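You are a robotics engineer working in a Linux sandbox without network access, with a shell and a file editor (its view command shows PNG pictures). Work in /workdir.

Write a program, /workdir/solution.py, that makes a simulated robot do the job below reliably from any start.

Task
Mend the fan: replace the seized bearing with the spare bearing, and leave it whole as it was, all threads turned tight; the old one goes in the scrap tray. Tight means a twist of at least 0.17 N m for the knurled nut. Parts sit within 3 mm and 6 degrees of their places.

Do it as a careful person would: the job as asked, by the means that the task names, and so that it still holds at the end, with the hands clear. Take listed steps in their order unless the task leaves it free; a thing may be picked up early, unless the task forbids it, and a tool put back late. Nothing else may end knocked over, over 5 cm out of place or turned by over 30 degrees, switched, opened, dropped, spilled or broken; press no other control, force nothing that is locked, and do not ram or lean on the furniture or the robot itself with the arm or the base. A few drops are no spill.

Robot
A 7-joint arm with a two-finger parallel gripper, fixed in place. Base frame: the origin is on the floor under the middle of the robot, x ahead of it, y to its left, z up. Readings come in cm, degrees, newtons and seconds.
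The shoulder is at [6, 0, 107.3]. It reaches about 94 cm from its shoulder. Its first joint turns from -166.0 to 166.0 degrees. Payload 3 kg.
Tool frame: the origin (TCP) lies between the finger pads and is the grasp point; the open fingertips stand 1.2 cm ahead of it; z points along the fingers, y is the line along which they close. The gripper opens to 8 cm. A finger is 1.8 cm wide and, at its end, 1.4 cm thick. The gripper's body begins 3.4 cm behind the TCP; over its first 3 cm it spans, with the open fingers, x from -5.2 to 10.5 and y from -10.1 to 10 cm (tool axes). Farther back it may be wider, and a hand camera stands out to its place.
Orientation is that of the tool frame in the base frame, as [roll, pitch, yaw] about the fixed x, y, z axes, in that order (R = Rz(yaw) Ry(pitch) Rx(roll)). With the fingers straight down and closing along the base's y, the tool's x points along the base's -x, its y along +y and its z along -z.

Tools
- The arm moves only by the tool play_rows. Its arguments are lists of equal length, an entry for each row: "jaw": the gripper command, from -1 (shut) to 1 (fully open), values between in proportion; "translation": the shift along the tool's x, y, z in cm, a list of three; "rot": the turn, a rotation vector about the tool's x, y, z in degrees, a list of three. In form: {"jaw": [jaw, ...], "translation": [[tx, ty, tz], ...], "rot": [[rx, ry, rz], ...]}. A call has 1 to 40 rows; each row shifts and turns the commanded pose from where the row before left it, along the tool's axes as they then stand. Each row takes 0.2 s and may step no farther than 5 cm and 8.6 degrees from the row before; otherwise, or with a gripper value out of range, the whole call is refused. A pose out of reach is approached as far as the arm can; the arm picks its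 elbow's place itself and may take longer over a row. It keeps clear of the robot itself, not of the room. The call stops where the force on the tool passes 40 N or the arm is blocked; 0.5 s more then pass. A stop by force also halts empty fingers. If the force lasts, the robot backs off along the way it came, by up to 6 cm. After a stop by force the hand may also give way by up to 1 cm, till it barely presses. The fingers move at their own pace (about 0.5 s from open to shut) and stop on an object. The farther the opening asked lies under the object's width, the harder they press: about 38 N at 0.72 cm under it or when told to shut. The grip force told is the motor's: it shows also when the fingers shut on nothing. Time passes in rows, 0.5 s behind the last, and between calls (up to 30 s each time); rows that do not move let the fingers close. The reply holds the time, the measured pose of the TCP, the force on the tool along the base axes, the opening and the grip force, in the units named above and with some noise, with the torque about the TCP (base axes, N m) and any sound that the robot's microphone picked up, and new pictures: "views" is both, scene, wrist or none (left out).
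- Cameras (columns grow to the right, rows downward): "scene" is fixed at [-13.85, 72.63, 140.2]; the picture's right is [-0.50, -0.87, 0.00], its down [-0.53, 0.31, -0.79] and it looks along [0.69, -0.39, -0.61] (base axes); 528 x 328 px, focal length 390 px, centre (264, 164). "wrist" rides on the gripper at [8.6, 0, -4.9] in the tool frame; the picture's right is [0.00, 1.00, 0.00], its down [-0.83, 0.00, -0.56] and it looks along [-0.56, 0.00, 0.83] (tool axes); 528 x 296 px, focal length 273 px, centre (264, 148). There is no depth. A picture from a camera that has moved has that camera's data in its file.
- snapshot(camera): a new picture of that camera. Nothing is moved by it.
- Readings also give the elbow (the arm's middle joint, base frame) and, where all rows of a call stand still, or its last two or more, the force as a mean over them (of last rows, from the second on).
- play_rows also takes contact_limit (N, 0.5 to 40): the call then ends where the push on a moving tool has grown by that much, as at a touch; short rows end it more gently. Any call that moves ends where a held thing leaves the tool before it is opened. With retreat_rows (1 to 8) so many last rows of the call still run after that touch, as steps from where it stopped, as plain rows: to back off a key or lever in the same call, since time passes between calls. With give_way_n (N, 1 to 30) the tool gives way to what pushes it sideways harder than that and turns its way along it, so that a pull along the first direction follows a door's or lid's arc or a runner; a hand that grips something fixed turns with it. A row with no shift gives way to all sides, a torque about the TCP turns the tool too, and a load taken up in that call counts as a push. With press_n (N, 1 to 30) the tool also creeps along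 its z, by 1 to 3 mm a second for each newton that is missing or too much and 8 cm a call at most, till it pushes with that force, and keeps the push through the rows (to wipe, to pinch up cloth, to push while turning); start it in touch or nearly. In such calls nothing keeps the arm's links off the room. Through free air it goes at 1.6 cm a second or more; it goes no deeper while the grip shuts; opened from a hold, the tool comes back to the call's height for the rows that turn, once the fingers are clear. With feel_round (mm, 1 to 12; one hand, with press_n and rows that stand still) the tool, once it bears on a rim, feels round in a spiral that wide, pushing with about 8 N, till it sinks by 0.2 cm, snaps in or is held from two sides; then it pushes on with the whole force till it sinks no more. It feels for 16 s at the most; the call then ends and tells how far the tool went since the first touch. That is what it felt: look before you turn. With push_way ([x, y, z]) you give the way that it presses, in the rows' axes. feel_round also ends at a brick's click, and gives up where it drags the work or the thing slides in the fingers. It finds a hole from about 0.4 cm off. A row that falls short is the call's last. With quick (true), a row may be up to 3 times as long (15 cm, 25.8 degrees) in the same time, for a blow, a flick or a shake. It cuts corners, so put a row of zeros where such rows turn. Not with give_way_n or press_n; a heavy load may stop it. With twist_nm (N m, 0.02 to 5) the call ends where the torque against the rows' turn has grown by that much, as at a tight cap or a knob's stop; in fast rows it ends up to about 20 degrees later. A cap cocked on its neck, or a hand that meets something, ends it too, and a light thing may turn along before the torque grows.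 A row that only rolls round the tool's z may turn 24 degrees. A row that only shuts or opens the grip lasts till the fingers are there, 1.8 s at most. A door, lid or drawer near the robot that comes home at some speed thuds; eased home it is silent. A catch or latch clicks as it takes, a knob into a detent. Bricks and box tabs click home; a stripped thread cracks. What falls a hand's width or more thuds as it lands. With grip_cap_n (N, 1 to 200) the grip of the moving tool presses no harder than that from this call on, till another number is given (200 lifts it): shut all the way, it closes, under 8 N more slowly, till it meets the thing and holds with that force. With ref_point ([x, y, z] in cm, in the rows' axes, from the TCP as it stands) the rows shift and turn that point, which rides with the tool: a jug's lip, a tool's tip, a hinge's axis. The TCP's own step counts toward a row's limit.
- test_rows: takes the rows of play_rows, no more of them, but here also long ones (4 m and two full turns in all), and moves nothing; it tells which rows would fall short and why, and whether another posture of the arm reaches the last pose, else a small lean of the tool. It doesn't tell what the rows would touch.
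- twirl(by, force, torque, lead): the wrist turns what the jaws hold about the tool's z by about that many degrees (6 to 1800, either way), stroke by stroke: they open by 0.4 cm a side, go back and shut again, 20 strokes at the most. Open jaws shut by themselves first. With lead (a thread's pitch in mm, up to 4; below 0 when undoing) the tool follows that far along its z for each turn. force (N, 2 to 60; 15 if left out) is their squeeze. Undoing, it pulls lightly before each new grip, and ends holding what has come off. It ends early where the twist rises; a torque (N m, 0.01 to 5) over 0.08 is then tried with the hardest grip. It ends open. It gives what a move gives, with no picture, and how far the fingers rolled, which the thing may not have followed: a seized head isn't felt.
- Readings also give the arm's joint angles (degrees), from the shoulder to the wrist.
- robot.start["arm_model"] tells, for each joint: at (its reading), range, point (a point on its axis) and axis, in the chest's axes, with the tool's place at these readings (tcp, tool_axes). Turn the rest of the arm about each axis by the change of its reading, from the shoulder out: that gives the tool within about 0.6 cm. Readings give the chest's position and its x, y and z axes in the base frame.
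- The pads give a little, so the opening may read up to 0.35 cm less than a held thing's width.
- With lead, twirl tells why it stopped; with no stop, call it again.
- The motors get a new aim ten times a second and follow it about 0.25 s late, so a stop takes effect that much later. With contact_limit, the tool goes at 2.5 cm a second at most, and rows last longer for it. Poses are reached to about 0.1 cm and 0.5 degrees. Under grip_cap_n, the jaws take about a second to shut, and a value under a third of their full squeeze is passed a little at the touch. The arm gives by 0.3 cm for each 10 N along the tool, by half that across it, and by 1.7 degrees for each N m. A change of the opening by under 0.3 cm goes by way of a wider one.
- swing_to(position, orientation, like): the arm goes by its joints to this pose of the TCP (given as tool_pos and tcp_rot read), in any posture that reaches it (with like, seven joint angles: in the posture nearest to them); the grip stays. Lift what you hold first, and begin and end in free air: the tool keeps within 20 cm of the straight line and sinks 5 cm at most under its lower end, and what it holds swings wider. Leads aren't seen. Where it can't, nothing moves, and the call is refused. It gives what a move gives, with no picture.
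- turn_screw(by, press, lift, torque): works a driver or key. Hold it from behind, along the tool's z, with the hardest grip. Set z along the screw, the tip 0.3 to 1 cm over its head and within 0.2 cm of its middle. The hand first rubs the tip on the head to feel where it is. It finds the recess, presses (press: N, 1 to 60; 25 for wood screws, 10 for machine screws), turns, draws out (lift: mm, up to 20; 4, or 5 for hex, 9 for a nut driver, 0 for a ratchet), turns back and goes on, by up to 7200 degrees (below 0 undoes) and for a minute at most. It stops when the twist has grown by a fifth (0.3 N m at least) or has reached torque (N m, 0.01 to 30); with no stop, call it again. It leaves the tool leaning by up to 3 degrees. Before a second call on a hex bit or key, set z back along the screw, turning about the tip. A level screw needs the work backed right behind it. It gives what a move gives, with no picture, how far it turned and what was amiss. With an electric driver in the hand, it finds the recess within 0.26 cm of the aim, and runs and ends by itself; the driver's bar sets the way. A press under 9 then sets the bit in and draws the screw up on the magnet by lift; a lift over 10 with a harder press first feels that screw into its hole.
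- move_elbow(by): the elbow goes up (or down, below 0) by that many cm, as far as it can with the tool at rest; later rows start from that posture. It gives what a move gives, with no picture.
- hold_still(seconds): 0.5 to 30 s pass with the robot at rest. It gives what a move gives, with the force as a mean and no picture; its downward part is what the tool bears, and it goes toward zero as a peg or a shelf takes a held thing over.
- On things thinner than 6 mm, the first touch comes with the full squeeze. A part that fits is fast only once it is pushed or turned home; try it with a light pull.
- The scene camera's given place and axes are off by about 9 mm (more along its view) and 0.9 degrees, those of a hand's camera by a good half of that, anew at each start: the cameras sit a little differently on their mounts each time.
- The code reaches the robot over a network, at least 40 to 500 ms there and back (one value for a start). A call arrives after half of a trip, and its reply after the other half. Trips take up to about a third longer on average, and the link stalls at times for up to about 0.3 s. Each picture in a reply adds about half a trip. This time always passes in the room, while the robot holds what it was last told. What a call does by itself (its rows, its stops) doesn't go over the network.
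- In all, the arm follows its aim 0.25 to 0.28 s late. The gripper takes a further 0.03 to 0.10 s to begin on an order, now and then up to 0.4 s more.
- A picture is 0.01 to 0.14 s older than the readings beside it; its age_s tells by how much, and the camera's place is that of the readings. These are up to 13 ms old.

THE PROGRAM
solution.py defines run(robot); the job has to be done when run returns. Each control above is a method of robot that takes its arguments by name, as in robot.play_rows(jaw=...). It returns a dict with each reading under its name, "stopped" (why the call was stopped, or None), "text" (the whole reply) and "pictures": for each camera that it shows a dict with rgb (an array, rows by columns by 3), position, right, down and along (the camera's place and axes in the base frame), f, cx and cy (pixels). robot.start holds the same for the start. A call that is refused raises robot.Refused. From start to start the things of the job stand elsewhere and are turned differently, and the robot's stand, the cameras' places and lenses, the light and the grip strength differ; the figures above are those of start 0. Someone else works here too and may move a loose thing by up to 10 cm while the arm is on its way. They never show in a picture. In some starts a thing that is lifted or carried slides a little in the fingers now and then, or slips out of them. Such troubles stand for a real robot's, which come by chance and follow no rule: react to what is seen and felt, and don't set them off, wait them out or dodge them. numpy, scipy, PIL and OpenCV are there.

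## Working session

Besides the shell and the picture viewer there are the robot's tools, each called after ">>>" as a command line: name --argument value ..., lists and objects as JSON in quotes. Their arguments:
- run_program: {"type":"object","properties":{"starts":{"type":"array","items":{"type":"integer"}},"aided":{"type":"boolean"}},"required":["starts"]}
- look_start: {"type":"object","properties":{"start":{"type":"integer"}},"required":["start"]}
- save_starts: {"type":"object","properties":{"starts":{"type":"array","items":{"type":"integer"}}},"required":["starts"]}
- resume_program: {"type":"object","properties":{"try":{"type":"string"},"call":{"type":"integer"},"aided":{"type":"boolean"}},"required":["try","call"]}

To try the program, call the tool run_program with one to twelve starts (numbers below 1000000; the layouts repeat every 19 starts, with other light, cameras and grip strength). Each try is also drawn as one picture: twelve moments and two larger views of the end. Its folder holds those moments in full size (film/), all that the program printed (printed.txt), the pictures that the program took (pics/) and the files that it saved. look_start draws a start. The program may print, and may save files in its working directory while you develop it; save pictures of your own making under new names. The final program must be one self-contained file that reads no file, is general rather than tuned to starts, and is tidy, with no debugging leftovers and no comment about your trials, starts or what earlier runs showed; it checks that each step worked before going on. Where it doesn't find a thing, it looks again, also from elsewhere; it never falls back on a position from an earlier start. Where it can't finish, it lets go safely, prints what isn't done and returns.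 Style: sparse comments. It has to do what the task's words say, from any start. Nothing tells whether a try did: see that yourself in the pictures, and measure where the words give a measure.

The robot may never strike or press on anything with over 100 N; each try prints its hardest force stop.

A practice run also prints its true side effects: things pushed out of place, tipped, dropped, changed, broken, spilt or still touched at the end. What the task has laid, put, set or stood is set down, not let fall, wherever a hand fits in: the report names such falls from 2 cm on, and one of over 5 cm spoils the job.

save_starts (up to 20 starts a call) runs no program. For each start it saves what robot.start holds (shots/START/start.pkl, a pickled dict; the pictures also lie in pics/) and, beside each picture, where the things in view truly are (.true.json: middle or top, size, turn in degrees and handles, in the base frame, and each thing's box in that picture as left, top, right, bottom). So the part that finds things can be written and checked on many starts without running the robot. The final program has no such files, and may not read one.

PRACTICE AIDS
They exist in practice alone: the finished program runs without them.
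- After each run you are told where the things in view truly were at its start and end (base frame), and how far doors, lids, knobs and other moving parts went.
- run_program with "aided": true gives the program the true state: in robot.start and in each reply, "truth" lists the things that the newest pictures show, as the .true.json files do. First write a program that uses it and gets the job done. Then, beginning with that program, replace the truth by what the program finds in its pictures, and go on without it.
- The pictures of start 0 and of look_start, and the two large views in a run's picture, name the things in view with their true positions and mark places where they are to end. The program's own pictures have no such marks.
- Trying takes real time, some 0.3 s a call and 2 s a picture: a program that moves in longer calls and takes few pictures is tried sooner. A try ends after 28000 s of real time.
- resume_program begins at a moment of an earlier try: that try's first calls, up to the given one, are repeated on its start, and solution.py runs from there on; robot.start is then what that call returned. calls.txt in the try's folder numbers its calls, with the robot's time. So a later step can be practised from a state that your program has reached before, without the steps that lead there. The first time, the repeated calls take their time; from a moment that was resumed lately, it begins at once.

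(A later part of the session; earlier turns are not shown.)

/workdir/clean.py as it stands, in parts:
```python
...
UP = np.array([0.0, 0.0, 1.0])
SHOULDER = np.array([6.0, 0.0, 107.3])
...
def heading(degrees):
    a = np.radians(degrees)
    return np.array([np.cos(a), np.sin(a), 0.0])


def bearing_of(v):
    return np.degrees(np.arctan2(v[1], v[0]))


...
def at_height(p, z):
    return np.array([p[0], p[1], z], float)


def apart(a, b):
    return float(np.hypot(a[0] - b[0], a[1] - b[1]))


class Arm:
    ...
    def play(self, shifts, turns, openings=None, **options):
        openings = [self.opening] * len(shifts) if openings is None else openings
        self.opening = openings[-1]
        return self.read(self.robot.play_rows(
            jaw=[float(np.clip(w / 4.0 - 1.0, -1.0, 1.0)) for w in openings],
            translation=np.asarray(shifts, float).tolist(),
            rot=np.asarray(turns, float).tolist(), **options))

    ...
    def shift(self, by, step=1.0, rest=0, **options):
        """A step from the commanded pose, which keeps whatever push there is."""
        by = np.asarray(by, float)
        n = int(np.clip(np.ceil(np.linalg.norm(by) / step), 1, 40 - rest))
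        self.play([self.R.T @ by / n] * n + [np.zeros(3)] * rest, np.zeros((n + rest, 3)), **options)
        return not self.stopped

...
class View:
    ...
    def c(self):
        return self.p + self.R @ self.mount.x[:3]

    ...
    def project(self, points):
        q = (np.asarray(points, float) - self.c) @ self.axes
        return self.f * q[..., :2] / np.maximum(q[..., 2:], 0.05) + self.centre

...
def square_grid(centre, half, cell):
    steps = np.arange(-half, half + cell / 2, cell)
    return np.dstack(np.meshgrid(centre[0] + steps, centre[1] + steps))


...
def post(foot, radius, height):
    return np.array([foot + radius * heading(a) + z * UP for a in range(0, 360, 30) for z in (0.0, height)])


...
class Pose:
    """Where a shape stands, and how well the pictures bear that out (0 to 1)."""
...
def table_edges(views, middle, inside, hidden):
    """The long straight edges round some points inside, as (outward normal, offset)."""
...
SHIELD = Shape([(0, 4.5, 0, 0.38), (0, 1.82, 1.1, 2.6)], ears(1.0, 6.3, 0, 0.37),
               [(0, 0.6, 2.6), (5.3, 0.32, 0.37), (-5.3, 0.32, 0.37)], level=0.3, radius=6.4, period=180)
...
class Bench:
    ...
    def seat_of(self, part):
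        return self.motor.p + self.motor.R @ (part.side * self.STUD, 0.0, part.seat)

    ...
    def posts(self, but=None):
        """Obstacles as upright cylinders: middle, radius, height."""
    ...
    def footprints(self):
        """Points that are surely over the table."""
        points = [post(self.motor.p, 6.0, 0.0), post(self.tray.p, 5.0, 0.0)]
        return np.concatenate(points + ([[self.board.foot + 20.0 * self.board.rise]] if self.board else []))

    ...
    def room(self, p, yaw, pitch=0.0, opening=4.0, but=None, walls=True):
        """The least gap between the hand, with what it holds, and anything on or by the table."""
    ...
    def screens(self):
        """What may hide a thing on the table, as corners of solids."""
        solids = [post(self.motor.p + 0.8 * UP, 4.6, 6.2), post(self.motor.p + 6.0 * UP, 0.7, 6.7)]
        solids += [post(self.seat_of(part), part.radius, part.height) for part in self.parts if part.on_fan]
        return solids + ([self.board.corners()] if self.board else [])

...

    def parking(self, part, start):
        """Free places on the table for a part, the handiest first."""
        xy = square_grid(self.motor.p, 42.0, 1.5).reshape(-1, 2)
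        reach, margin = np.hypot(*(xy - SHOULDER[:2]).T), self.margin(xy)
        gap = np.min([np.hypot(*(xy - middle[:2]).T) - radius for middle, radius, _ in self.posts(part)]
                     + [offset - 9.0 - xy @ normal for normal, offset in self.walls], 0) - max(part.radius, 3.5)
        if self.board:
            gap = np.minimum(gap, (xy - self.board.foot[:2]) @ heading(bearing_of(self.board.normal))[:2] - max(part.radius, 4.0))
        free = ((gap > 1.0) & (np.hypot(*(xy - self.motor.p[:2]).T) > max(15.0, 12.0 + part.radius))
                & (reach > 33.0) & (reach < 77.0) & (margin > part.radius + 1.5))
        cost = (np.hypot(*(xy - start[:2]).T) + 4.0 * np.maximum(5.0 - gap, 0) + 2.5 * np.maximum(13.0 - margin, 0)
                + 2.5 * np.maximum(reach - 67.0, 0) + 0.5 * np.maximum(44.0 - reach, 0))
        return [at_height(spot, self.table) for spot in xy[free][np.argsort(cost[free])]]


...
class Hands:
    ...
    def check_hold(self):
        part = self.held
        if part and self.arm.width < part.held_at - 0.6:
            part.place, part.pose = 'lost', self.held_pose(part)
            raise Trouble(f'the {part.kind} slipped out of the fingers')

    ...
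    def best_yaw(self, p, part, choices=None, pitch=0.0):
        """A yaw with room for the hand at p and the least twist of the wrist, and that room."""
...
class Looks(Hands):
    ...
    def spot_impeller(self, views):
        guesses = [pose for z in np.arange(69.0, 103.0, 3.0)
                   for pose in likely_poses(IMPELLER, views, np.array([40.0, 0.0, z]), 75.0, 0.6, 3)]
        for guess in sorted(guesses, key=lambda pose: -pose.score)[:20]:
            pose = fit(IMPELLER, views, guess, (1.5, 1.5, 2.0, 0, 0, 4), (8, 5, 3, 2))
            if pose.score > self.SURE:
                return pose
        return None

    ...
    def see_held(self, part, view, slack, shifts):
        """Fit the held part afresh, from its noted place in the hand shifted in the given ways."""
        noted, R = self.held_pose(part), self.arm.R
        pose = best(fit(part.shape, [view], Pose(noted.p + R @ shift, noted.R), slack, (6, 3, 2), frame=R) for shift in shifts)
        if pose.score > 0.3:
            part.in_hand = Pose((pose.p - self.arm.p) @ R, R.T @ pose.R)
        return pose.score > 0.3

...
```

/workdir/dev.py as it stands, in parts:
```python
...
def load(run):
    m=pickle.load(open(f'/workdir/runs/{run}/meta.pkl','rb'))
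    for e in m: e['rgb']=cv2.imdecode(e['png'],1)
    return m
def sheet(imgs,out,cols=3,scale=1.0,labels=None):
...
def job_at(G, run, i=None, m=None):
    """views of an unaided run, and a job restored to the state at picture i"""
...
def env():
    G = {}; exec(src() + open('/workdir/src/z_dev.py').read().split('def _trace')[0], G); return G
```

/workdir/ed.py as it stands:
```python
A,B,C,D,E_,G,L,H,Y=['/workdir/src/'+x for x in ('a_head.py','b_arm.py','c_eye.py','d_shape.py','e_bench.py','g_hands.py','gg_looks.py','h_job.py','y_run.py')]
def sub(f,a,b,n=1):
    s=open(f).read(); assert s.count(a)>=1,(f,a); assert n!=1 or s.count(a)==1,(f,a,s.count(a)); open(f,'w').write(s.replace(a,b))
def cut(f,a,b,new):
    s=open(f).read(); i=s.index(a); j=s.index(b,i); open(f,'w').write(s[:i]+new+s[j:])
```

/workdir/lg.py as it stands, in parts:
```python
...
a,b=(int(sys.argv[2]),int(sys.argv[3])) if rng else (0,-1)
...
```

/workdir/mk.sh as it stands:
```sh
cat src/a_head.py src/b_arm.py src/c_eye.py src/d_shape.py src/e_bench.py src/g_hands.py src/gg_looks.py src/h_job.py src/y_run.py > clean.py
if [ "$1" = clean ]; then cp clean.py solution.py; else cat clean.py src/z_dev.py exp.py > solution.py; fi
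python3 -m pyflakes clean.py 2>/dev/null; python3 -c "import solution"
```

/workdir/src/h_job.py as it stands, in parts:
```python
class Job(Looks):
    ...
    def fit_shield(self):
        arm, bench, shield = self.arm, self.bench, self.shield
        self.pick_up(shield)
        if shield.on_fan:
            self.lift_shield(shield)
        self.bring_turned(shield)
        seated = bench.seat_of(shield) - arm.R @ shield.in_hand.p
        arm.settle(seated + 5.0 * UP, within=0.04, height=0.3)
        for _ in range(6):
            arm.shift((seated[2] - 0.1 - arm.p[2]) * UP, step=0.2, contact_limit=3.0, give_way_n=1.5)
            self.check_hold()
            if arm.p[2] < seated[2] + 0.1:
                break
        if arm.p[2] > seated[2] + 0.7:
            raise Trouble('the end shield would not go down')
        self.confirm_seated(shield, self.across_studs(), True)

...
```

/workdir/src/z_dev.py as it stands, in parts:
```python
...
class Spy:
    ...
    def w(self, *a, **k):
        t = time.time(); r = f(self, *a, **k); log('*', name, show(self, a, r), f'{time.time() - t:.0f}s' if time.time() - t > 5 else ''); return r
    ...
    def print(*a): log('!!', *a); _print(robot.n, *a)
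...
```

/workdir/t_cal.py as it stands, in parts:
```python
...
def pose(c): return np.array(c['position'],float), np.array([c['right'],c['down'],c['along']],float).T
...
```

>>> run_program --starts '[69,70,71,72,73,74,75,76,77,78,79,80]'

```text
start 69: the program ran to its end; ended at 1190 s after 496 calls; force stops 1, the hardest at 40 N; side effects: none; picture: runs/031_start69/film.png
truly, at the start (base frame, cm): exhaust fan motor middle [27.9, 45.8, 80.3], turned 8.0 degrees; end shield middle [28.1, 44.0, 81.5], turned 8.0 degrees; spare bearing middle [41.1, 58.5, 74.4], turned 21.0 degrees; knurled nut middle [22.9, 43.3, 81.4], turned 8.0 degrees; knurled nut middle [33.4, 44.8, 81.4], turned 8.0 degrees; fan impeller middle [28.1, 44.0, 86.2], turned 8.0 degrees; tray top [0.0, 56.0, 74.4], turned 0.0 degrees
truly, at the end (base frame, cm): exhaust fan motor middle [27.9, 45.7, 80.3], turned 8.0 degrees; end shield middle [28.1, 44.0, 81.5], turned 9.0 degrees; knurled nut middle [22.9, 43.2, 81.4], turned -24.0 degrees; fan impeller middle [28.1, 43.9, 86.2], turned 9.0 degrees; seized bearing middle [-0.7, 55.9, 74.8], turned 96.0 degrees; tray top [0.0, 56.0, 74.4], turned 0.0 degrees; fan leaflet middle [31.4, 77.9, 87.3], turned 0.0 degrees; scrap tray middle [0.0, 56.0, 75.2], turned 0.0 degrees
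299 Trying to fit the end shield: the end shield would not go down.
496 The fan is mended and the seized bearing lies in the scrap tray.

start 70: the program ran to its end; ended at 1047 s after 466 calls; force stops 0; side effects: none; picture: runs/031_start70/film.png
truly, at the start (base frame, cm): exhaust fan motor middle [51.8, 31.5, 80.3], turned -6.0 degrees; end shield middle [51.6, 29.7, 81.5], turned -6.0 degrees; spare bearing middle [70.3, 13.5, 74.4], turned 157.0 degrees; knurled nut middle [46.3, 30.2, 81.4], turned -6.0 degrees; knurled nut middle [56.9, 29.2, 81.4], turned -6.0 degrees; fan impeller middle [51.6, 29.7, 86.2], turned -6.0 degrees; tray top [39.6, 60.8, 74.4], turned -45.0 degrees; scrap tray middle [39.6, 60.8, 75.2], turned -45.0 degrees; fan leaflet middle [71.5, 56.8, 87.3], turned -48.0 degrees
truly, at the end (base frame, cm): exhaust fan motor middle [51.8, 31.3, 80.3], turned -7.0 degrees; end shield middle [51.6, 29.6, 81.5], turned -7.0 degrees; knurled nut middle [46.3, 30.2, 81.4], turned -26.0 degrees; fan impeller middle [51.6, 29.5, 86.2], turned -7.0 degrees; seized bearing middle [38.8, 61.4, 74.8], turned 31.0 degrees; tray top [39.6, 60.8, 74.4], turned -45.0 degrees; fan leaflet middle [71.5, 56.8, 87.3], turned -48.0 degrees; scrap tray middle [39.6, 60.8, 75.2], turned -45.0 degrees
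466 The fan is mended and the seized bearing lies in the scrap tray.

start 71: the program ran to its end; ended at 489 s after 180 calls; force stops 0; side effects: none; picture: runs/031_start71/film.png
truly, at the start (base frame, cm): exhaust fan motor middle [38.7, 71.5, 80.3], turned -30.0 degrees; end shield middle [37.8, 69.9, 81.5], turned -30.0 degrees; spare bearing middle [60.2, 54.5, 74.4], turned -162.0 degrees; knurled nut middle [33.2, 72.5, 81.4], turned -30.0 degrees; knurled nut middle [42.4, 67.3, 81.4], turned -30.0 degrees; fan impeller middle [37.8, 69.9, 86.2], turned -30.0 degrees; tray top [10.0, 76.0, 74.4], turned 0.0 degrees
truly, at the end (base frame, cm): exhaust fan motor middle [38.8, 71.5, 80.3], turned -30.0 degrees; end shield middle [37.8, 69.9, 81.5], turned -30.0 degrees; spare bearing middle [60.2, 54.5, 74.4], turned -162.0 degrees; knurled nut middle [22.9, 72.8, 74.8], turned -140.0 degrees; knurled nut middle [36.3, 54.9, 74.8], turned -148.0 degrees; fan impeller middle [19.8, 59.4, 75.6], turned -8.0 degrees; tray top [10.0, 76.0, 74.4], turned 0.0 degrees; fan leaflet middle [51.9, 97.8, 87.3], turned -1.0 degrees; scrap tray middle [10.0, 76.0, 75.2], turned 0.0 degrees
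169 Trying to take off the end shield: found no place to set the end shield down.
170 Trying to take off the end shield: found no place to set the end shield down.
171 Trying to take off the end shield: found no place to set the end shield down.
172 Trying to take off the end shield: found no place to set the end shield down.
173 Trying to take off the end shield: found no place to set the end shield down.
174 Trying to take off the end shield: found no place to set the end shield down.
180 Not done: take off the end shield; put the seized bearing in the scrap tray; fit the spare bearing; fit the end shield; screw on the first nut; screw on the second nut; fit the impeller; clear the hand.

start 72: the program ran to its end; ended at 1024 s after 421 calls; force stops 0; side effects: none; picture: runs/031_start72/film.png
truly, at the start (base frame, cm): exhaust fan motor middle [38.1, 52.2, 80.3], turned 16.0 degrees; end shield middle [38.6, 50.4, 81.5], turned 16.0 degrees; spare bearing middle [21.9, 35.9, 74.4], turned 88.0 degrees; knurled nut middle [33.5, 49.0, 81.4], turned 16.0 degrees; fan impeller middle [38.6, 50.4, 86.2], turned 16.0 degrees; tray top [0.0, 51.0, 74.4], turned 0.0 degrees
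truly, at the end (base frame, cm): exhaust fan motor middle [38.1, 52.1, 80.3], turned 15.0 degrees; end shield middle [38.7, 50.3, 81.5], turned 15.0 degrees; knurled nut middle [33.5, 48.9, 81.4], turned -57.0 degrees; knurled nut middle [43.7, 51.7, 81.4], turned 45.0 degrees; fan impeller middle [38.6, 50.3, 86.2], turned 16.0 degrees; seized bearing middle [-0.6, 50.9, 74.8], turned 45.0 degrees; tray top [0.0, 51.0, 74.4], turned 0.0 degrees; fan leaflet middle [28.2, 73.3, 87.3], turned 1.0 degrees
421 The fan is mended and the seized bearing lies in the scrap tray.

start 73: the program ran to its end; ended at 1227 s after 505 calls; force stops 0; side effects: none; picture: runs/031_start73/film.png
truly, at the start (base frame, cm): exhaust fan motor middle [16.3, 51.7, 80.3], turned -10.0 degrees; end shield middle [16.0, 49.9, 81.5], turned -10.0 degrees; spare bearing middle [56.3, 52.8, 74.4], turned -167.0 degrees; knurled nut middle [10.8, 50.9, 81.4], turned -10.0 degrees; fan impeller middle [16.0, 49.9, 86.2], turned -10.0 degrees; tray top [0.0, 61.0, 74.4], turned 0.0 degrees
truly, at the end (base frame, cm): exhaust fan motor middle [16.3, 51.7, 80.3], turned -10.0 degrees; end shield middle [16.0, 49.9, 81.5], turned -10.0 degrees; knurled nut middle [10.8, 50.8, 81.4], turned -120.0 degrees; fan impeller middle [16.0, 49.9, 86.2], turned -10.0 degrees; seized bearing middle [-0.8, 60.8, 74.8], turned 90.0 degrees; tray top [0.0, 61.0, 74.4], turned 0.0 degrees; scrap tray middle [0.0, 61.0, 75.2], turned 0.0 degrees
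455 Trying to fit the impeller: the fingers closed to 0.0 cm, not on the impeller.
505 The fan is mended and the seized bearing lies in the scrap tray.

start 74: the program ran to its end; ended at 1446 s after 517 calls; force stops 0; side effects: none; picture: runs/031_start74/film.png
truly, at the start (base frame, cm): exhaust fan motor middle [32.0, 54.5, 80.3], turned -16.0 degrees; end shield middle [31.5, 52.8, 81.5], turned -16.0 degrees; spare bearing middle [51.0, 47.6, 74.4], turned -160.0 degrees; knurled nut middle [26.4, 54.2, 81.4], turned -16.0 degrees; knurled nut middle [36.6, 51.4, 81.4], turned -16.0 degrees; fan impeller middle [31.5, 52.8, 86.2], turned -16.0 degrees; tray top [18.4, 75.0, 74.4], turned -45.0 degrees
truly, at the end (base frame, cm): exhaust fan motor middle [32.0, 54.5, 80.3], turned -15.0 degrees; end shield middle [31.6, 52.8, 81.5], turned -16.0 degrees; knurled nut middle [26.4, 54.2, 81.4], turned 126.0 degrees; knurled nut middle [36.6, 51.4, 81.4], turned -140.0 degrees; fan impeller middle [31.5, 52.8, 86.2], turned -16.0 degrees; seized bearing middle [17.7, 75.6, 74.8], turned -121.0 degrees; tray top [18.4, 75.0, 74.4], turned -45.0 degrees; fan leaflet middle [49.5, 72.4, 87.3], turned -50.0 degrees; scrap tray middle [18.4, 75.0, 75.2], turned -45.0 degrees
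143 Trying to take off the second nut: the nut slipped out of the fingers.
305 Trying to fit the end shield: the fingers closed to 0.0 cm, not on the end shield.
325 Trying to fit the end shield: the end shield slipped out of the fingers.
517 The fan is mended and the seized bearing lies in the scrap tray.

start 75: the program ran to its end; ended at 496 s after 174 calls; force stops 0; side effects: none; picture: runs/031_start75/film.png
truly, at the start (base frame, cm): exhaust fan motor middle [39.5, -20.1, 80.3], turned -122.0 degrees; end shield middle [37.9, -19.1, 81.5], turned -122.0 degrees; spare bearing middle [36.7, -34.3, 74.4], turned 63.0 degrees; knurled nut middle [40.8, -14.6, 81.4], turned -122.0 degrees; knurled nut middle [35.1, -23.6, 81.4], turned -122.0 degrees; fan impeller middle [37.9, -19.1, 86.2], turned -122.0 degrees; tray top [51.0, 5.0, 74.4], turned -90.0 degrees; scrap tray middle [51.0, 5.0, 75.2], turned -90.0 degrees
truly, at the end (base frame, cm): exhaust fan motor middle [39.5, -20.1, 80.3], turned -122.0 degrees; end shield middle [38.0, -19.2, 81.5], turned -122.0 degrees; spare bearing middle [36.7, -34.3, 74.4], turned 63.0 degrees; knurled nut middle [51.5, -11.6, 74.8], turned -47.0 degrees; knurled nut middle [46.9, -34.2, 74.8], turned -174.0 degrees; fan impeller middle [37.8, -49.2, 75.6], turned -138.0 degrees; tray top [51.0, 5.0, 74.4], turned -90.0 degrees; fan leaflet middle [68.8, -25.7, 87.3], turned -105.0 degrees; scrap tray middle [51.0, 5.0, 75.2], turned -90.0 degrees
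163 Trying to take off the end shield: found no place to set the end shield down.
164 Trying to take off the end shield: found no place to set the end shield down.
165 Trying to take off the end shield: found no place to set the end shield down.
166 Trying to take off the end shield: found no place to set the end shield down.
167 Trying to take off the end shield: found no place to set the end shield down.
168 Trying to take off the end shield: found no place to set the end shield down.
174 Not done: take off the end shield; put the seized bearing in the scrap tray; fit the spare bearing; fit the end shield; screw on the first nut; screw on the second nut; fit the impeller; clear the hand.

start 76: the program ran to its end; ended at 995 s after 409 calls; force stops 0; side effects: none; picture: runs/031_start76/film.png
truly, at the start (base frame, cm): exhaust fan motor middle [55.0, 31.8, 80.3], turned 10.0 degrees; end shield middle [55.3, 30.0, 81.5], turned 10.0 degrees; spare bearing middle [46.1, 45.2, 74.4], turned 171.0 degrees; knurled nut middle [50.1, 29.1, 81.4], turned 10.0 degrees; knurled nut middle [60.5, 31.0, 81.4], turned 10.0 degrees; fan impeller middle [55.3, 30.0, 86.2], turned 10.0 degrees; tray top [32.5, 60.8, 74.4], turned -45.0 degrees; scrap tray middle [32.5, 60.8, 75.2], turned -45.0 degrees; fan leaflet middle [65.2, 57.4, 87.3], turned -49.0 degrees
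truly, at the end (base frame, cm): exhaust fan motor middle [55.0, 31.8, 80.3], turned 10.0 degrees; end shield middle [55.4, 30.0, 81.5], turned 9.0 degrees; knurled nut middle [50.1, 29.1, 81.4], turned -36.0 degrees; knurled nut middle [60.6, 30.9, 81.4], turned 38.0 degrees; fan impeller middle [55.4, 30.0, 86.2], turned 10.0 degrees; seized bearing middle [31.8, 61.3, 74.8], turned 31.0 degrees; tray top [32.5, 60.8, 74.4], turned -45.0 degrees; fan leaflet middle [65.2, 57.4, 87.3], turned -49.0 degrees
409 The fan is mended and the seized bearing lies in the scrap tray.

start 77: the program ran to its end; ended at 1110 s after 432 calls; force stops 0; side effects: none; picture: runs/031_start77/film.png
truly, at the start (base frame, cm): exhaust fan motor middle [28.0, 51.4, 80.3], turned -79.0 degrees; end shield middle [26.2, 51.1, 81.5], turned -79.0 degrees; spare bearing middle [48.8, 38.1, 74.4], turned 22.0 degrees; knurled nut middle [25.2, 56.3, 81.4], turned -79.0 degrees; knurled nut middle [27.2, 45.9, 81.4], turned -79.0 degrees; fan impeller middle [26.2, 51.1, 86.2], turned -79.0 degrees; tray top [0.0, 56.0, 74.4], turned 0.0 degrees; scrap tray middle [0.0, 56.0, 75.2], turned 0.0 degrees
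truly, at the end (base frame, cm): exhaust fan motor middle [27.9, 51.5, 80.3], turned -79.0 degrees; end shield middle [26.1, 51.2, 81.5], turned -79.0 degrees; knurled nut middle [25.1, 56.4, 81.4], turned 149.0 degrees; knurled nut middle [27.2, 46.0, 81.4], turned 176.0 degrees; fan impeller middle [26.1, 51.2, 86.2], turned -79.0 degrees; fan leaflet middle [32.2, 74.4, 87.3], turned 6.0 degrees; scrap tray middle [0.0, 56.0, 75.2], turned 0.0 degrees
432 The fan is mended and the seized bearing lies in the scrap tray.

start 78: the program ran to its end; ended at 1119 s after 480 calls; force stops 0; side effects: none; picture: runs/031_start78/film.png
truly, at the start (base frame, cm): exhaust fan motor middle [36.4, 56.1, 80.3], turned 10.0 degrees; end shield middle [36.7, 54.3, 81.5], turned 10.0 degrees; spare bearing middle [33.9, 69.5, 74.4], turned 27.0 degrees; knurled nut middle [31.5, 53.4, 81.4], turned 10.0 degrees; knurled nut middle [41.9, 55.3, 81.4], turned 10.0 degrees; fan impeller middle [36.7, 54.3, 86.2], turned 10.0 degrees; tray top [10.0, 66.0, 74.4], turned 0.0 degrees
truly, at the end (base frame, cm): exhaust fan motor middle [36.4, 56.0, 80.3], turned 10.0 degrees; end shield middle [36.7, 54.2, 81.5], turned 10.0 degrees; knurled nut middle [31.5, 53.3, 81.4], turned -33.0 degrees; knurled nut middle [42.0, 55.1, 81.4], turned -11.0 degrees; fan impeller middle [36.7, 54.2, 86.2], turned 9.0 degrees; seized bearing middle [9.4, 66.0, 74.8], turned -43.0 degrees; tray top [10.0, 66.0, 74.4], turned 0.0 degrees; fan leaflet middle [32.7, 84.9, 87.3], turned -2.0 degrees; scrap tray middle [10.0, 66.0, 75.2], turned 0.0 degrees
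284 Trying to screw on the first nut: the fingers closed to 0.0 cm, not on the nut.
480 The fan is mended and the seized bearing lies in the scrap tray.

start 79: the program ran to its end; ended at 1134 s after 438 calls; force stops 0; side effects: none; picture: runs/031_start79/film.png
truly, at the start (base frame, cm): exhaust fan motor middle [42.0, 50.8, 80.3], turned -115.0 degrees; end shield middle [40.3, 51.5, 81.5], turned -115.0 degrees; spare bearing middle [63.7, 27.7, 74.4], turned 97.0 degrees; knurled nut middle [42.5, 56.4, 81.4], turned -115.0 degrees; knurled nut middle [38.1, 46.7, 81.4], turned -115.0 degrees; fan impeller middle [40.3, 51.6, 86.2], turned -115.0 degrees; tray top [32.5, 75.0, 74.4], turned -45.0 degrees
truly, at the end (base frame, cm): exhaust fan motor middle [42.0, 50.9, 80.3], turned -113.0 degrees; end shield middle [40.3, 51.6, 81.5], turned -114.0 degrees; knurled nut middle [44.7, 36.7, 74.8], turned -84.0 degrees; knurled nut middle [26.1, 56.6, 75.2], turned 164.0 degrees; fan impeller middle [59.8, 41.1, 75.6], turned -124.0 degrees; seized bearing middle [31.8, 75.7, 74.8], turned -135.0 degrees; tray top [32.5, 75.0, 74.4], turned -45.0 degrees; fan leaflet middle [69.7, 64.3, 87.3], turned -35.0 degrees; scrap tray middle [32.5, 75.0, 75.2], turned -45.0 degrees
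142 Trying to take off the second nut: the nut slipped out of the fingers.
320 Trying to screw on the first nut: the nut slipped out of the fingers.
342 Trying to screw on the first nut: the nut is not to be found.
362 Trying to screw on the first nut: the nut is not to be found.
385 Trying to screw on the first nut: the nut is not to be found.
408 Trying to screw on the first nut: the nut is not to be found.
435 Trying to screw on the first nut: the nut is not to be found.
438 Not done: screw on the first nut; screw on the second nut; fit the impeller; clear the hand.

start 80: the program ran to its end; ended at 1075 s after 468 calls; force stops 0; side effects: none; picture: runs/031_start80/film.png
truly, at the start (base frame, cm): exhaust fan motor middle [30.5, 57.2, 80.3], turned 22.0 degrees; end shield middle [31.1, 55.5, 81.5], turned 22.0 degrees; spare bearing middle [43.4, 34.5, 74.4], turned 2.0 degrees; knurled nut middle [26.2, 53.6, 81.4], turned 22.0 degrees; fan impeller middle [31.1, 55.5, 86.2], turned 22.0 degrees; tray top [10.0, 56.0, 74.4], turned 0.0 degrees; scrap tray middle [10.0, 56.0, 75.2], turned 0.0 degrees
truly, at the end (base frame, cm): exhaust fan motor middle [30.6, 57.2, 80.3], turned 21.0 degrees; end shield middle [31.3, 55.5, 81.5], turned 21.0 degrees; knurled nut middle [26.3, 53.6, 81.4], turned 167.0 degrees; knurled nut middle [36.2, 57.4, 81.4], turned -173.0 degrees; fan impeller middle [31.2, 55.5, 86.2], turned 22.0 degrees; seized bearing middle [9.0, 55.9, 74.8], turned -44.0 degrees; tray top [10.0, 56.0, 74.4], turned 0.0 degrees; fan leaflet middle [41.1, 78.8, 87.3], turned 0.0 degrees; scrap tray middle [10.0, 56.0, 75.2], turned 0.0 degrees
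268 Trying to screw on the first nut: the nut slipped out of the fingers.
468 The fan is mended and the seized bearing lies in the scrap tray.
```

```bash
cd /workdir; python3 lg.py 031_start69 286 312 r | cut -c1-150 | grep -v "^[0-9]* 1  p"; python3 lg.py 031_start79 v | sed -n '/^320 !!/,/^342 !!/p' | cut -c1-190
```

```text
286 5  p[5.71 39.47 80.21] r[179.5 0.2 -77.9] f[-0.7 -0.1 -0.6] w3.7 g30.4 
> rise<bring<bring_turned
287 6  p[5.71 39.64 91.34] r[179.5 0.1 -77.9] f[0.1 0.1 -1.2] w3.7 g30.1 
> bring<bring_turned<fit_shield
288 9 {} p[28.07 43.95 92.05] r[-179.9 0.0 -80.2] f[0.7 0.3 -0.1] w3.67 g28.4 
* see_held True | end shield/hand [ 5.75 39.52 74.01] t11.9 tilt0 s0.65 ih[ 0.06 -0.01  3.43] s
* bring [28.17 43.99 74.01] t8.9 tilt0 s0.65 7s
> bring_turned<fit_shield
> fit_shield
290 3  p[28.23 44.15 89.61] r[-179.9 0.0 -79.1] f[0.3 -0.1 0.0] w3.67 g28.5 
294 26 {c3.0 gw1.5} p[28.1 44.09 85.24] r[-179.9 0.0 -79.2] f[0.6 0.3 -0.8] w3.67 g28.4 row 19TOUCH
295 9 {c3.0 gw1.5} p[28.1 44.1 85.24] r[-179.9 0.0 -79.2] f[0.0 -0.5 0.4] w3.67 g28.6 row 2TOUCH
296 9 {c3.0 gw1.5} p[28.1 44.09 85.24] r[-179.9 0.0 -79.2] f[0.1 0.1 0.9] w3.67 g28.3 row 3TOUCH
297 9 {c3.0 gw1.5} p[28.1 44.09 85.24] r[-179.9 0.0 -79.2] f[0.1 -0.6 -0.9] w3.67 g28.6 row 2TOUCH
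298 9 {c3.0 gw1.5} p[28.1 44.1 85.24] r[-179.9 0.0 -79.2] f[-0.9 0.4 0.1] w3.67 g28.7 row 2TOUCH
299 9 {c3.0 gw1.5} p[28.09 44.1 85.24] r[-179.9 0.0 -79.2] f[0.2 -0.2 -0.2] w3.67 g28.7 row 2TOUCH
!! Trying to fit the end shield: the end shield would not go down.
> recover
300 4  p[28.11 44.07 86.31] r[-179.9 0.0 -79.2] f[0.5 -0.3 -1.3] w3.67 g28.2 
> park<recover
301 test every row is in reach
> rise<park<recover
302 3  p[28.12 44.04 91.41] r[180.0 -0.1 -79.2] f[0.1 0.3 -1.2] w3.67 g28.9 
> park<recover
303 7  p[40.19 58.85 91.71] r[-180.0 0.2 -110.0] f[-0.2 -0.1 -0.6] w3.67 g28.9 
304 8  p[40.17 59.2 81.14] r[-180.0 0.2 -110.0] f[0.7 -0.2 -0.5] w3.67 g28.4 
> lower<park<recover
305 7 {c4.0} p[40.11 59.16 78.49] r[-180.0 0.2 -110.0] f[0.4 0.2 -1.3] w3.67 g28.7 
306 17 {c2.5} p[40.15 59.22 77.43] r[-179.9 0.2 -110.0] f[0.0 -0.6 -0.1] w3.67 g28.9 row 14TOUCH
> let_go<park<recover
307 2  p[40.15 59.22 77.43] r[-179.9 0.2 -110.0] F[0.18 0.1 0.13] w5.57 g0.0 
> park<recover
308 5  p[39.98 59.37 82.42] r[-179.9 -0.1 -110.0] f[-0.3 0.1 -0.4] w5.57 g0.0 
> rise<recover
309 10  p[40.02 59.28 91.72] r[-179.9 -0.1 -110.0] f[0.3 -0.8 1.4] w5.57 g0.2 
> pick_up<fit_shield
> see_part<pick_up<fit_shield
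311 4 {} p[40.17 59.15 88.11] r[-179.9 -0.2 -112.0] f[-0.1 -0.8 0.2] w5.57 g0.1 
* see_part True | end shield/table [40.13 59.16 74.01] t-29.1 tilt0 s0.68
> reach_for<pick_up<fit_shield
312 19 {c3.5} p[40.26 59.06 78.85] r[-179.9 -0.2 -112.0] f[-0.5 -0.7 0.2] w5.57 g0.1 
320 !! Trying to screw on the first nut: the nut slipped out of the fingers.
325 * candidates [[26.03 56.38 74.  ] t0.0 tilt0 s0.15, [41.93 57.28 74.  ] t0.0 tilt0 s0.05] | nut/lost [28.03 57.78 84.65] t-108.3 tilt0 s0.00
327 * candidates [[25.73 56.68 74.  ] t0.0 tilt0 s0.15] | nut/lost [28.03 57.78 84.65] t-108.3 tilt0 s0.00
327 * look_closer [26.29 57.45 75.15] t-106.2 tilt90 s0.39 | nut/lost [28.03 57.78 84.65] t-108.3 tilt0 s0.00 9s
329 * candidates [[41.93 60.28 74.  ] t0.0 tilt0 s0.07] | nut/lost [28.03 57.78 84.65] t-108.3 tilt0 s0.00
329 * look_closer [41.97 60.51 74.47] t-159.0 tilt50 s0.14 | nut/lost [28.03 57.78 84.65] t-108.3 tilt0 s0.00 10s
333 * candidates [[26.23 56.58 74.  ] t0.0 tilt0 s0.09, [ 49.63 100.08  74.  ] t0.0 tilt0 s0.09] | nut/lost [28.03 57.78 84.65] t-108.3 tilt0 s0.00
336 * candidates [[26.49 56.34 74.  ] t0.0 tilt0 s0.13, [35.79 83.34 74.  ] t0.0 tilt0 s0.08, [34.89 84.84 74.  ] t0.0 tilt0 s0.07, [35.49 70.44 74.  ] t0.0 tilt0 s0.06] | nut/lost [28.03 57
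338 * candidates [[35.19 84.84 74.  ] t0.0 tilt0 s0.05, [38.79 82.14 74.  ] t0.0 tilt0 s0.05] | nut/lost [28.03 57.78 84.65] t-108.3 tilt0 s0.00
338 * look_closer [34.86 84.41 74.49] t136.4 tilt50 s0.12 | nut/lost [28.03 57.78 84.65] t-108.3 tilt0 s0.00 9s
340 * candidates [[34.59 85.14 74.  ] t0.0 tilt0 s0.07] | nut/lost [28.03 57.78 84.65] t-108.3 tilt0 s0.00
340 * look_closer [34.91 84.75 74.38] t135.3 tilt50 s0.17 | nut/lost [28.03 57.78 84.65] t-108.3 tilt0 s0.00 7s
342 * candidates [[38.49 71.34 74.  ] t0.0 tilt0 s0.05] | nut/lost [28.03 57.78 84.65] t-108.3 tilt0 s0.00
342 * look_closer [38.44 70.55 74.43] t123.7 tilt50 s0.15 | nut/lost [28.03 57.78 84.65] t-108.3 tilt0 s0.00 6s
342 !! Trying to screw on the first nut: the nut is not to be found.
```

```bash
cd /workdir && grep -n "hardest at" runs/031_start69/log.txt | head -1 | cut -c1-330; grep -B3 -m1 "hardest at" runs/031_start69/log.txt | cut -c1-200 | head -3; python3 lg.py 031_start79 v | grep look_closer | grep -E "\[2[56]" | cut -c1-75; python3 - <<'E'
from dev import *
m=load('031_start79'); ii=[k for k,e in enumerate(m) if e['n'] in (326,327)]
G=env(); globals().update(G)
job,V=job_at(G,'',ii[-1],m)
ims=[]
for i in ii:
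    ims.append(m[i]['rgb'])
for i in ii:
    uv=V[i].project([26.1,56.6,75.2]); ims.append(cv2.resize(cv2.getRectSubPix(m[i]['rgb'],(106,60),tuple(map(float,uv))),(528,296),interpolation=cv2.INTER_CUBIC))
sheet(ims,'v/a.png',2,0.9)
E
```

```text
424:284 3 {'grip_cap_n': 30.0} t: 650.9 | p: [5.76, 39.51, 77.21] | r: [179.5, 0.2, -77.8] | F: [-0.11, -0.54, 0.78] | M: [0.02, 0.03, -0.01] | w: 3.75 | g: 11.5 | stops so far: 1, the hardest at 40 N | stopped in row 1: the force on the tool passed its limit at 40 N (the readings are from after the stop); the commanded pose is 
282 1  t: 648.8 | p: [5.66, 39.42, 77.2] | r: [179.6, 0.2, -77.8] | f: [-1.2, 0.1, 0.0] | M: [-0.01, 0.01, 0.02] | w: 5.61 | g: 0.0 
283 1  t: 649.7 | p: [5.78, 39.5, 77.2] | r: [179.6, 0.2, -77.8] | f: [0.6, -1.1, 0.9] | M: [-0.03, 0.0, 0.0] | w: 5.61 | g: 0.1 
> close_on<pick_up<fit_shield
327 * look_closer [26.29 57.45 75.15] t-106.2 tilt90 s0.39 | nut/lost [28.0
348 * look_closer [26.35 57.46 75.11] t-107.9 tilt90 s0.38 | nut/lost [28.0
369 * look_closer [26.32 57.47 75.12] t-89.8 tilt90 s0.39 | nut/lost [28.03
373 * look_closer [26.95 80.96 75.25] t-44.3 tilt90 s0.12 | nut/lost [28.03
391 * look_closer [26.28 57.46 75.18] t-90.3 tilt90 s0.37 | nut/lost [28.03
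414 * look_closer [26.33 57.47 75.1 ] t-106.5 tilt90 s0.37 | nut/lost [28.0
```

View /workdir/v/a.png

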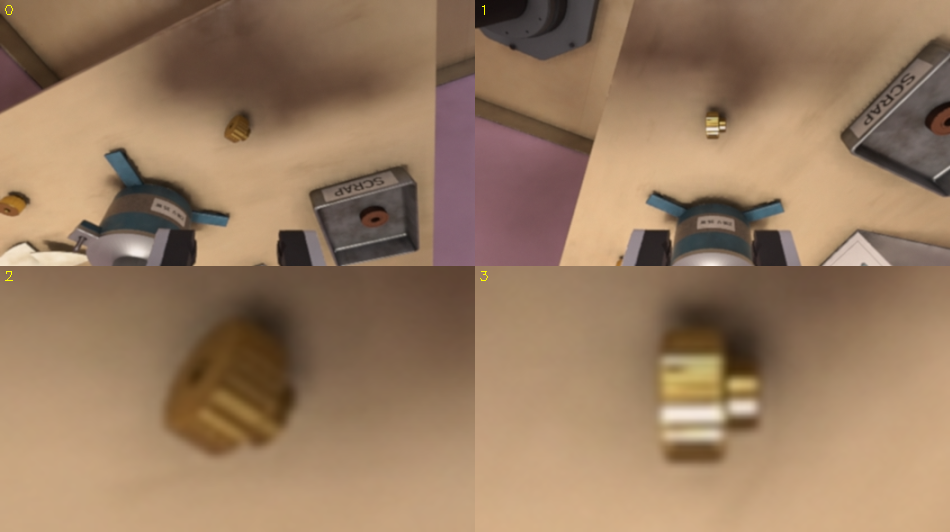

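```bash
cd /workdir && python3 - <<'E'
from ed import *
cut(E_,"    def parking(self","WRIST =",'''    def parking_costs(self, part, start, xy):
        reach, margin = np.hypot(*(xy - SHOULDER[:2]).T), self.margin(xy)
        gap = np.min([np.hypot(*(xy - middle[:2]).T) - radius for middle, radius, _ in self.posts(part)], 0) - max(part.radius, 3.0)
        for normal, offset in self.walls:
            gap = np.minimum(gap, offset - 11.0 - xy @ normal)
        if self.board:
            gap = np.minimum(gap, (xy - self.board.foot[:2]) @ heading(bearing_of(self.board.normal))[:2] - max(part.radius, 4.0))
        from_motor = np.hypot(*(xy - self.motor.p[:2]).T)
        cost = (np.hypot(*(xy - start[:2]).T) + 4.0 * np.maximum(5.0 - gap, 0) + 2.5 * np.maximum(13.0 - margin, 0)
                + 4.0 * np.maximum(max(15.0, 12.0 + part.radius) - from_motor, 0)
                + 2.0 * np.maximum(reach - 67.0, 0) + 0.5 * np.maximum(44.0 - reach, 0))
        return np.where((gap > 0.8) & (from_motor > 13.0) & (reach > 32.0) & (reach < 78.5) & (margin > 5.5), cost, np.inf)

    def parking(self, part, start):
        """Free places on the table for a part, the handiest first; a place for the end shield is kept."""
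        xy = square_grid(self.motor.p, 45.0, 1.5).reshape(-1, 2)
        cost = self.parking_costs(part, start, xy)
        for later in self.parts:
            if later.shape is SHIELD and later is not part and later.on_fan:
                costs = self.parking_costs(later, self.motor.p, xy)
                kept = np.argsort(costs)[:400]
                gap = np.linalg.norm(xy[:, None] - xy[kept], axis=-1) - max(part.radius, 3.0) - later.radius
                cost += np.minimum(costs[kept] + 4.0 * np.maximum(5.0 - gap, 0) + 500.0 * (gap < 1.5), 500.0).min(1)
        return [at_height(xy[i], self.table) for i in np.argsort(cost) if np.isfinite(cost[i])]


''')
sub(L,'''                    if pose.score > self.SURE:
                        part.place, part.pose = 'table', pose''','''                    if pose.score > 0.3:
                        part.place, part.pose = 'table', pose''')
cut(H,"        for _ in range(6):\n            arm.shift((seated[2] - 0.1","        if arm.p[2] > seated[2] + 0.7:",'''        wiggles = iter((0.9, -1.8, 2.7, -3.6, 4.5, -5.4, 2.7))
        for touch in range(16):
            arm.shift((seated[2] - 0.1 - arm.p[2]) * UP, step=0.2, contact_limit=3.0, give_way_n=1.5)
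            self.check_hold()
            if arm.p[2] < seated[2] + 0.1:
                break
            if touch % 2 and arm.p[2] > seated[2] + 0.7:
                arm.shift(0.25 * UP)
                arm.play(np.zeros((2, 3)), np.outer((next(wiggles, 0.0), 0.0), UP), ref_point=[*shield.in_hand.p[:2].tolist(), 0.0])
''')
E
sh mk.sh; cat > v/park.py <<'E'
from dev import *
G=env(); globals().update(G)
ims=[]
for run in [f'030_start{s}' for s in range(59,69)]+[f'031_start{s}' for s in range(69,78)]:
    m=load(run); i=next(k for k,e in enumerate(m) if e['state'] and e['state']['motor'] and e['state']['motor'][2]>0)
    job,V=job_at(G,'',i,m); b=job.bench
    if run.startswith('030'):
        j0,V=job_at(G,'',17,m); b0=j0.bench
        b.edges=table_edges(V[:15],b.motor.p,b.footprints(),b0.screens() + [post(b.motor.p, 9.3, 0.3), post(b.tray.p, 8.2, 2.5)])
    job.impeller.place='fan'; out=[]
    im=np.full((210,210,3),255,np.uint8); c=b.motor.p[:2]
    P=lambda p:(int(105+1.9*(p[0]-c[0])),int(105-1.9*(p[1]-c[1])))
    for part in (job.impeller,*job.nuts,job.shield):
        start=b.seat_of(part); ok=None
        for spot in b.parking(part,start)[:400]:
            p=spot+part.hang*UP; yaw,room=job.best_yaw(p,part)
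            if room<0 or b.room(p+2.5*UP,yaw,0,part.opening,part)<1.5: continue
            ok=spot; break
        if ok is None: out.append(None); continue
        part.place,part.pose='table',Pose(ok); out.append((round(apart(ok,SHOULDER)),round(float(b.margin(ok)))))
    for mid,r,h in b.posts(): cv2.circle(im,P(mid),max(1,int(1.9*r)),(0,0,0),1)
    for n,o in b.edges:
        t=np.array([-n[1],n[0]]); cv2.line(im,P(n*o+200*t),P(n*o-200*t),(255,0,0) if any(o==w[1] for w in b.walls) else (0,160,0),1)
    cv2.line(im,*[P(b.board.foot+s*b.board.along) for s in b.board.span],(0,0,255),2)
    cv2.circle(im,P(SHOULDER),int(1.9*78),(200,200,0),1); cv2.rectangle(im,(0,0),(209,209),(90,90,90))
    ims.append(im); print(run[-2:],out,end='; ')
sheet(ims,'v/a.png',7,1.0,['']*19)
E
PYTHONPATH=. python3 v/park.py
```

```text
Traceback (most recent call last):
  File "/workdir/v/park.py", line 1, in <module>
    from dev import *
  File "/workdir/dev.py", line 1, in <module>
    import pickle, numpy as np, cv2
ModuleNotFoundError: No module named 'cv2'
```

View /workdir/v/a.png

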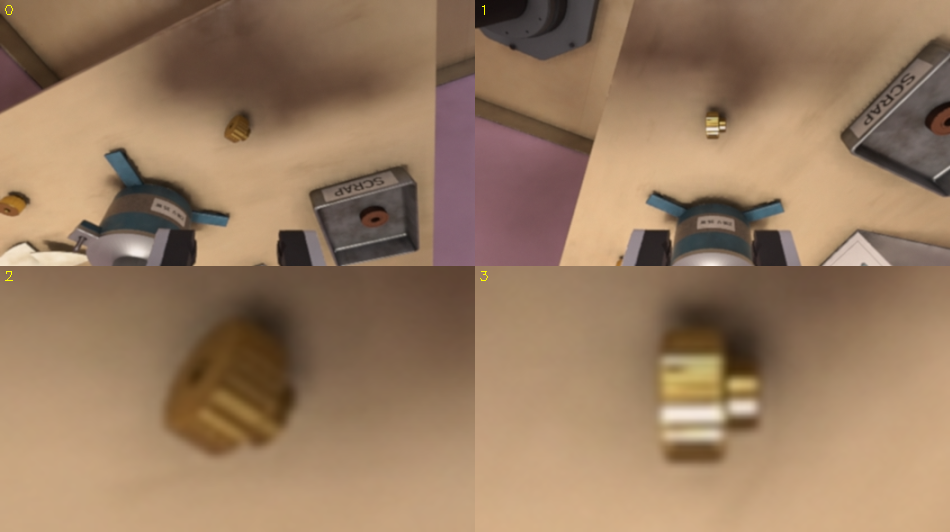

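```bash
cd /workdir && python3 - < v/park.py
```

```text
59 [(75, 14), (66, 23), (57, 14), (47, 6)]; 60 [(60, 14), (71, 26), (63, 11), (67, 12)]; 61 [(64, 17), (51, 12), (44, 12), (44, 8)]; 62 [(63, 22), (67, 14), (51, 24), (38, 12)]; 63 [(66, 13), (66, 20), (57, 18), (43, 8)]; 64 [(41, 6), (56, 11), (67, 22), (69, 26)]; 65 [(67, 13), (54, 12), (41, 12), (65, 25)]; 66 [(72, 24), (54, 26), (43, 8), (42, 14)]; 67 [(63, 12), (71, 26), (61, 18), (45, 9)]; 68 [(66, 22), (50, 14), (51, 29), (37, 16)]; 69 [(63, 16), (65, 29), (45, 14), (58, 24)]; 70 [(50, 9), (67, 23), (61, 14), (67, 24)]; 71 [(61, 10), (64, 7), (75, 20), (71, 7)]; 72 [(64, 14), (72, 29), (46, 11), (51, 25)]; 73 [(59, 17), (66, 27), (43, 8), (63, 9)]; 74 [(49, 14), (60, 24), (60, 15), (60, 19)]; 75 [(59, 13), (52, 22), (32, 13), (49, 23)]; 76 [(61, 17), (70, 29), (45, 9), (49, 14)]; 77 [(68, 23), (53, 12), (55, 21), (41, 11)]; 
```

View /workdir/v/a.png

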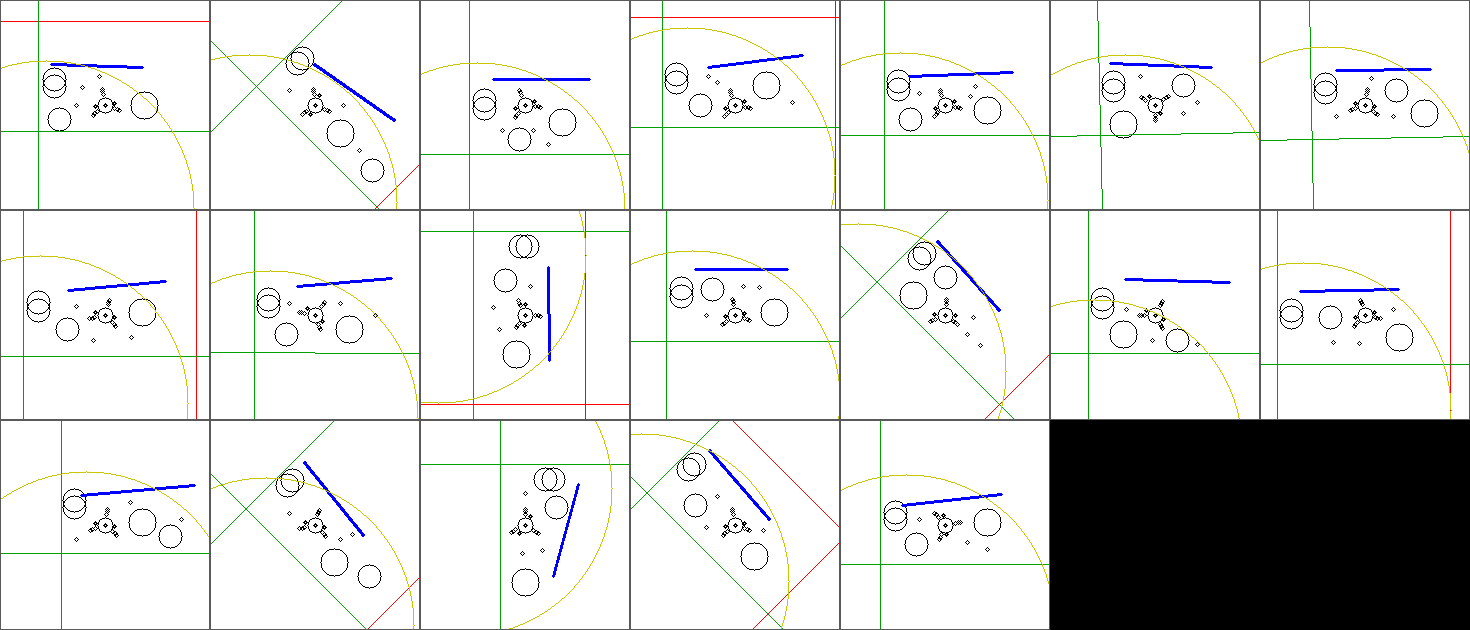

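```bash
cd /workdir && python3 - <<'E'
from ed import *
sub(E_,"[:2] - max(part.radius, 4.0))","[:2] - max(part.radius, 6.5))")
E
sh mk.sh; python3 - < v/park.py | tr ';' '\n' | grep -E "None|71|75"
```

```text
59 [(75, 14), (66, 23), (57, 14), (47, 6)]
 67 [(63, 12), (71, 26), (61, 18), (45, 9)]
 71 [(61, 10), (64, 7), (75, 20), (71, 7)]
 75 [(59, 13), (51, 20), (32, 13), (49, 23)]
```

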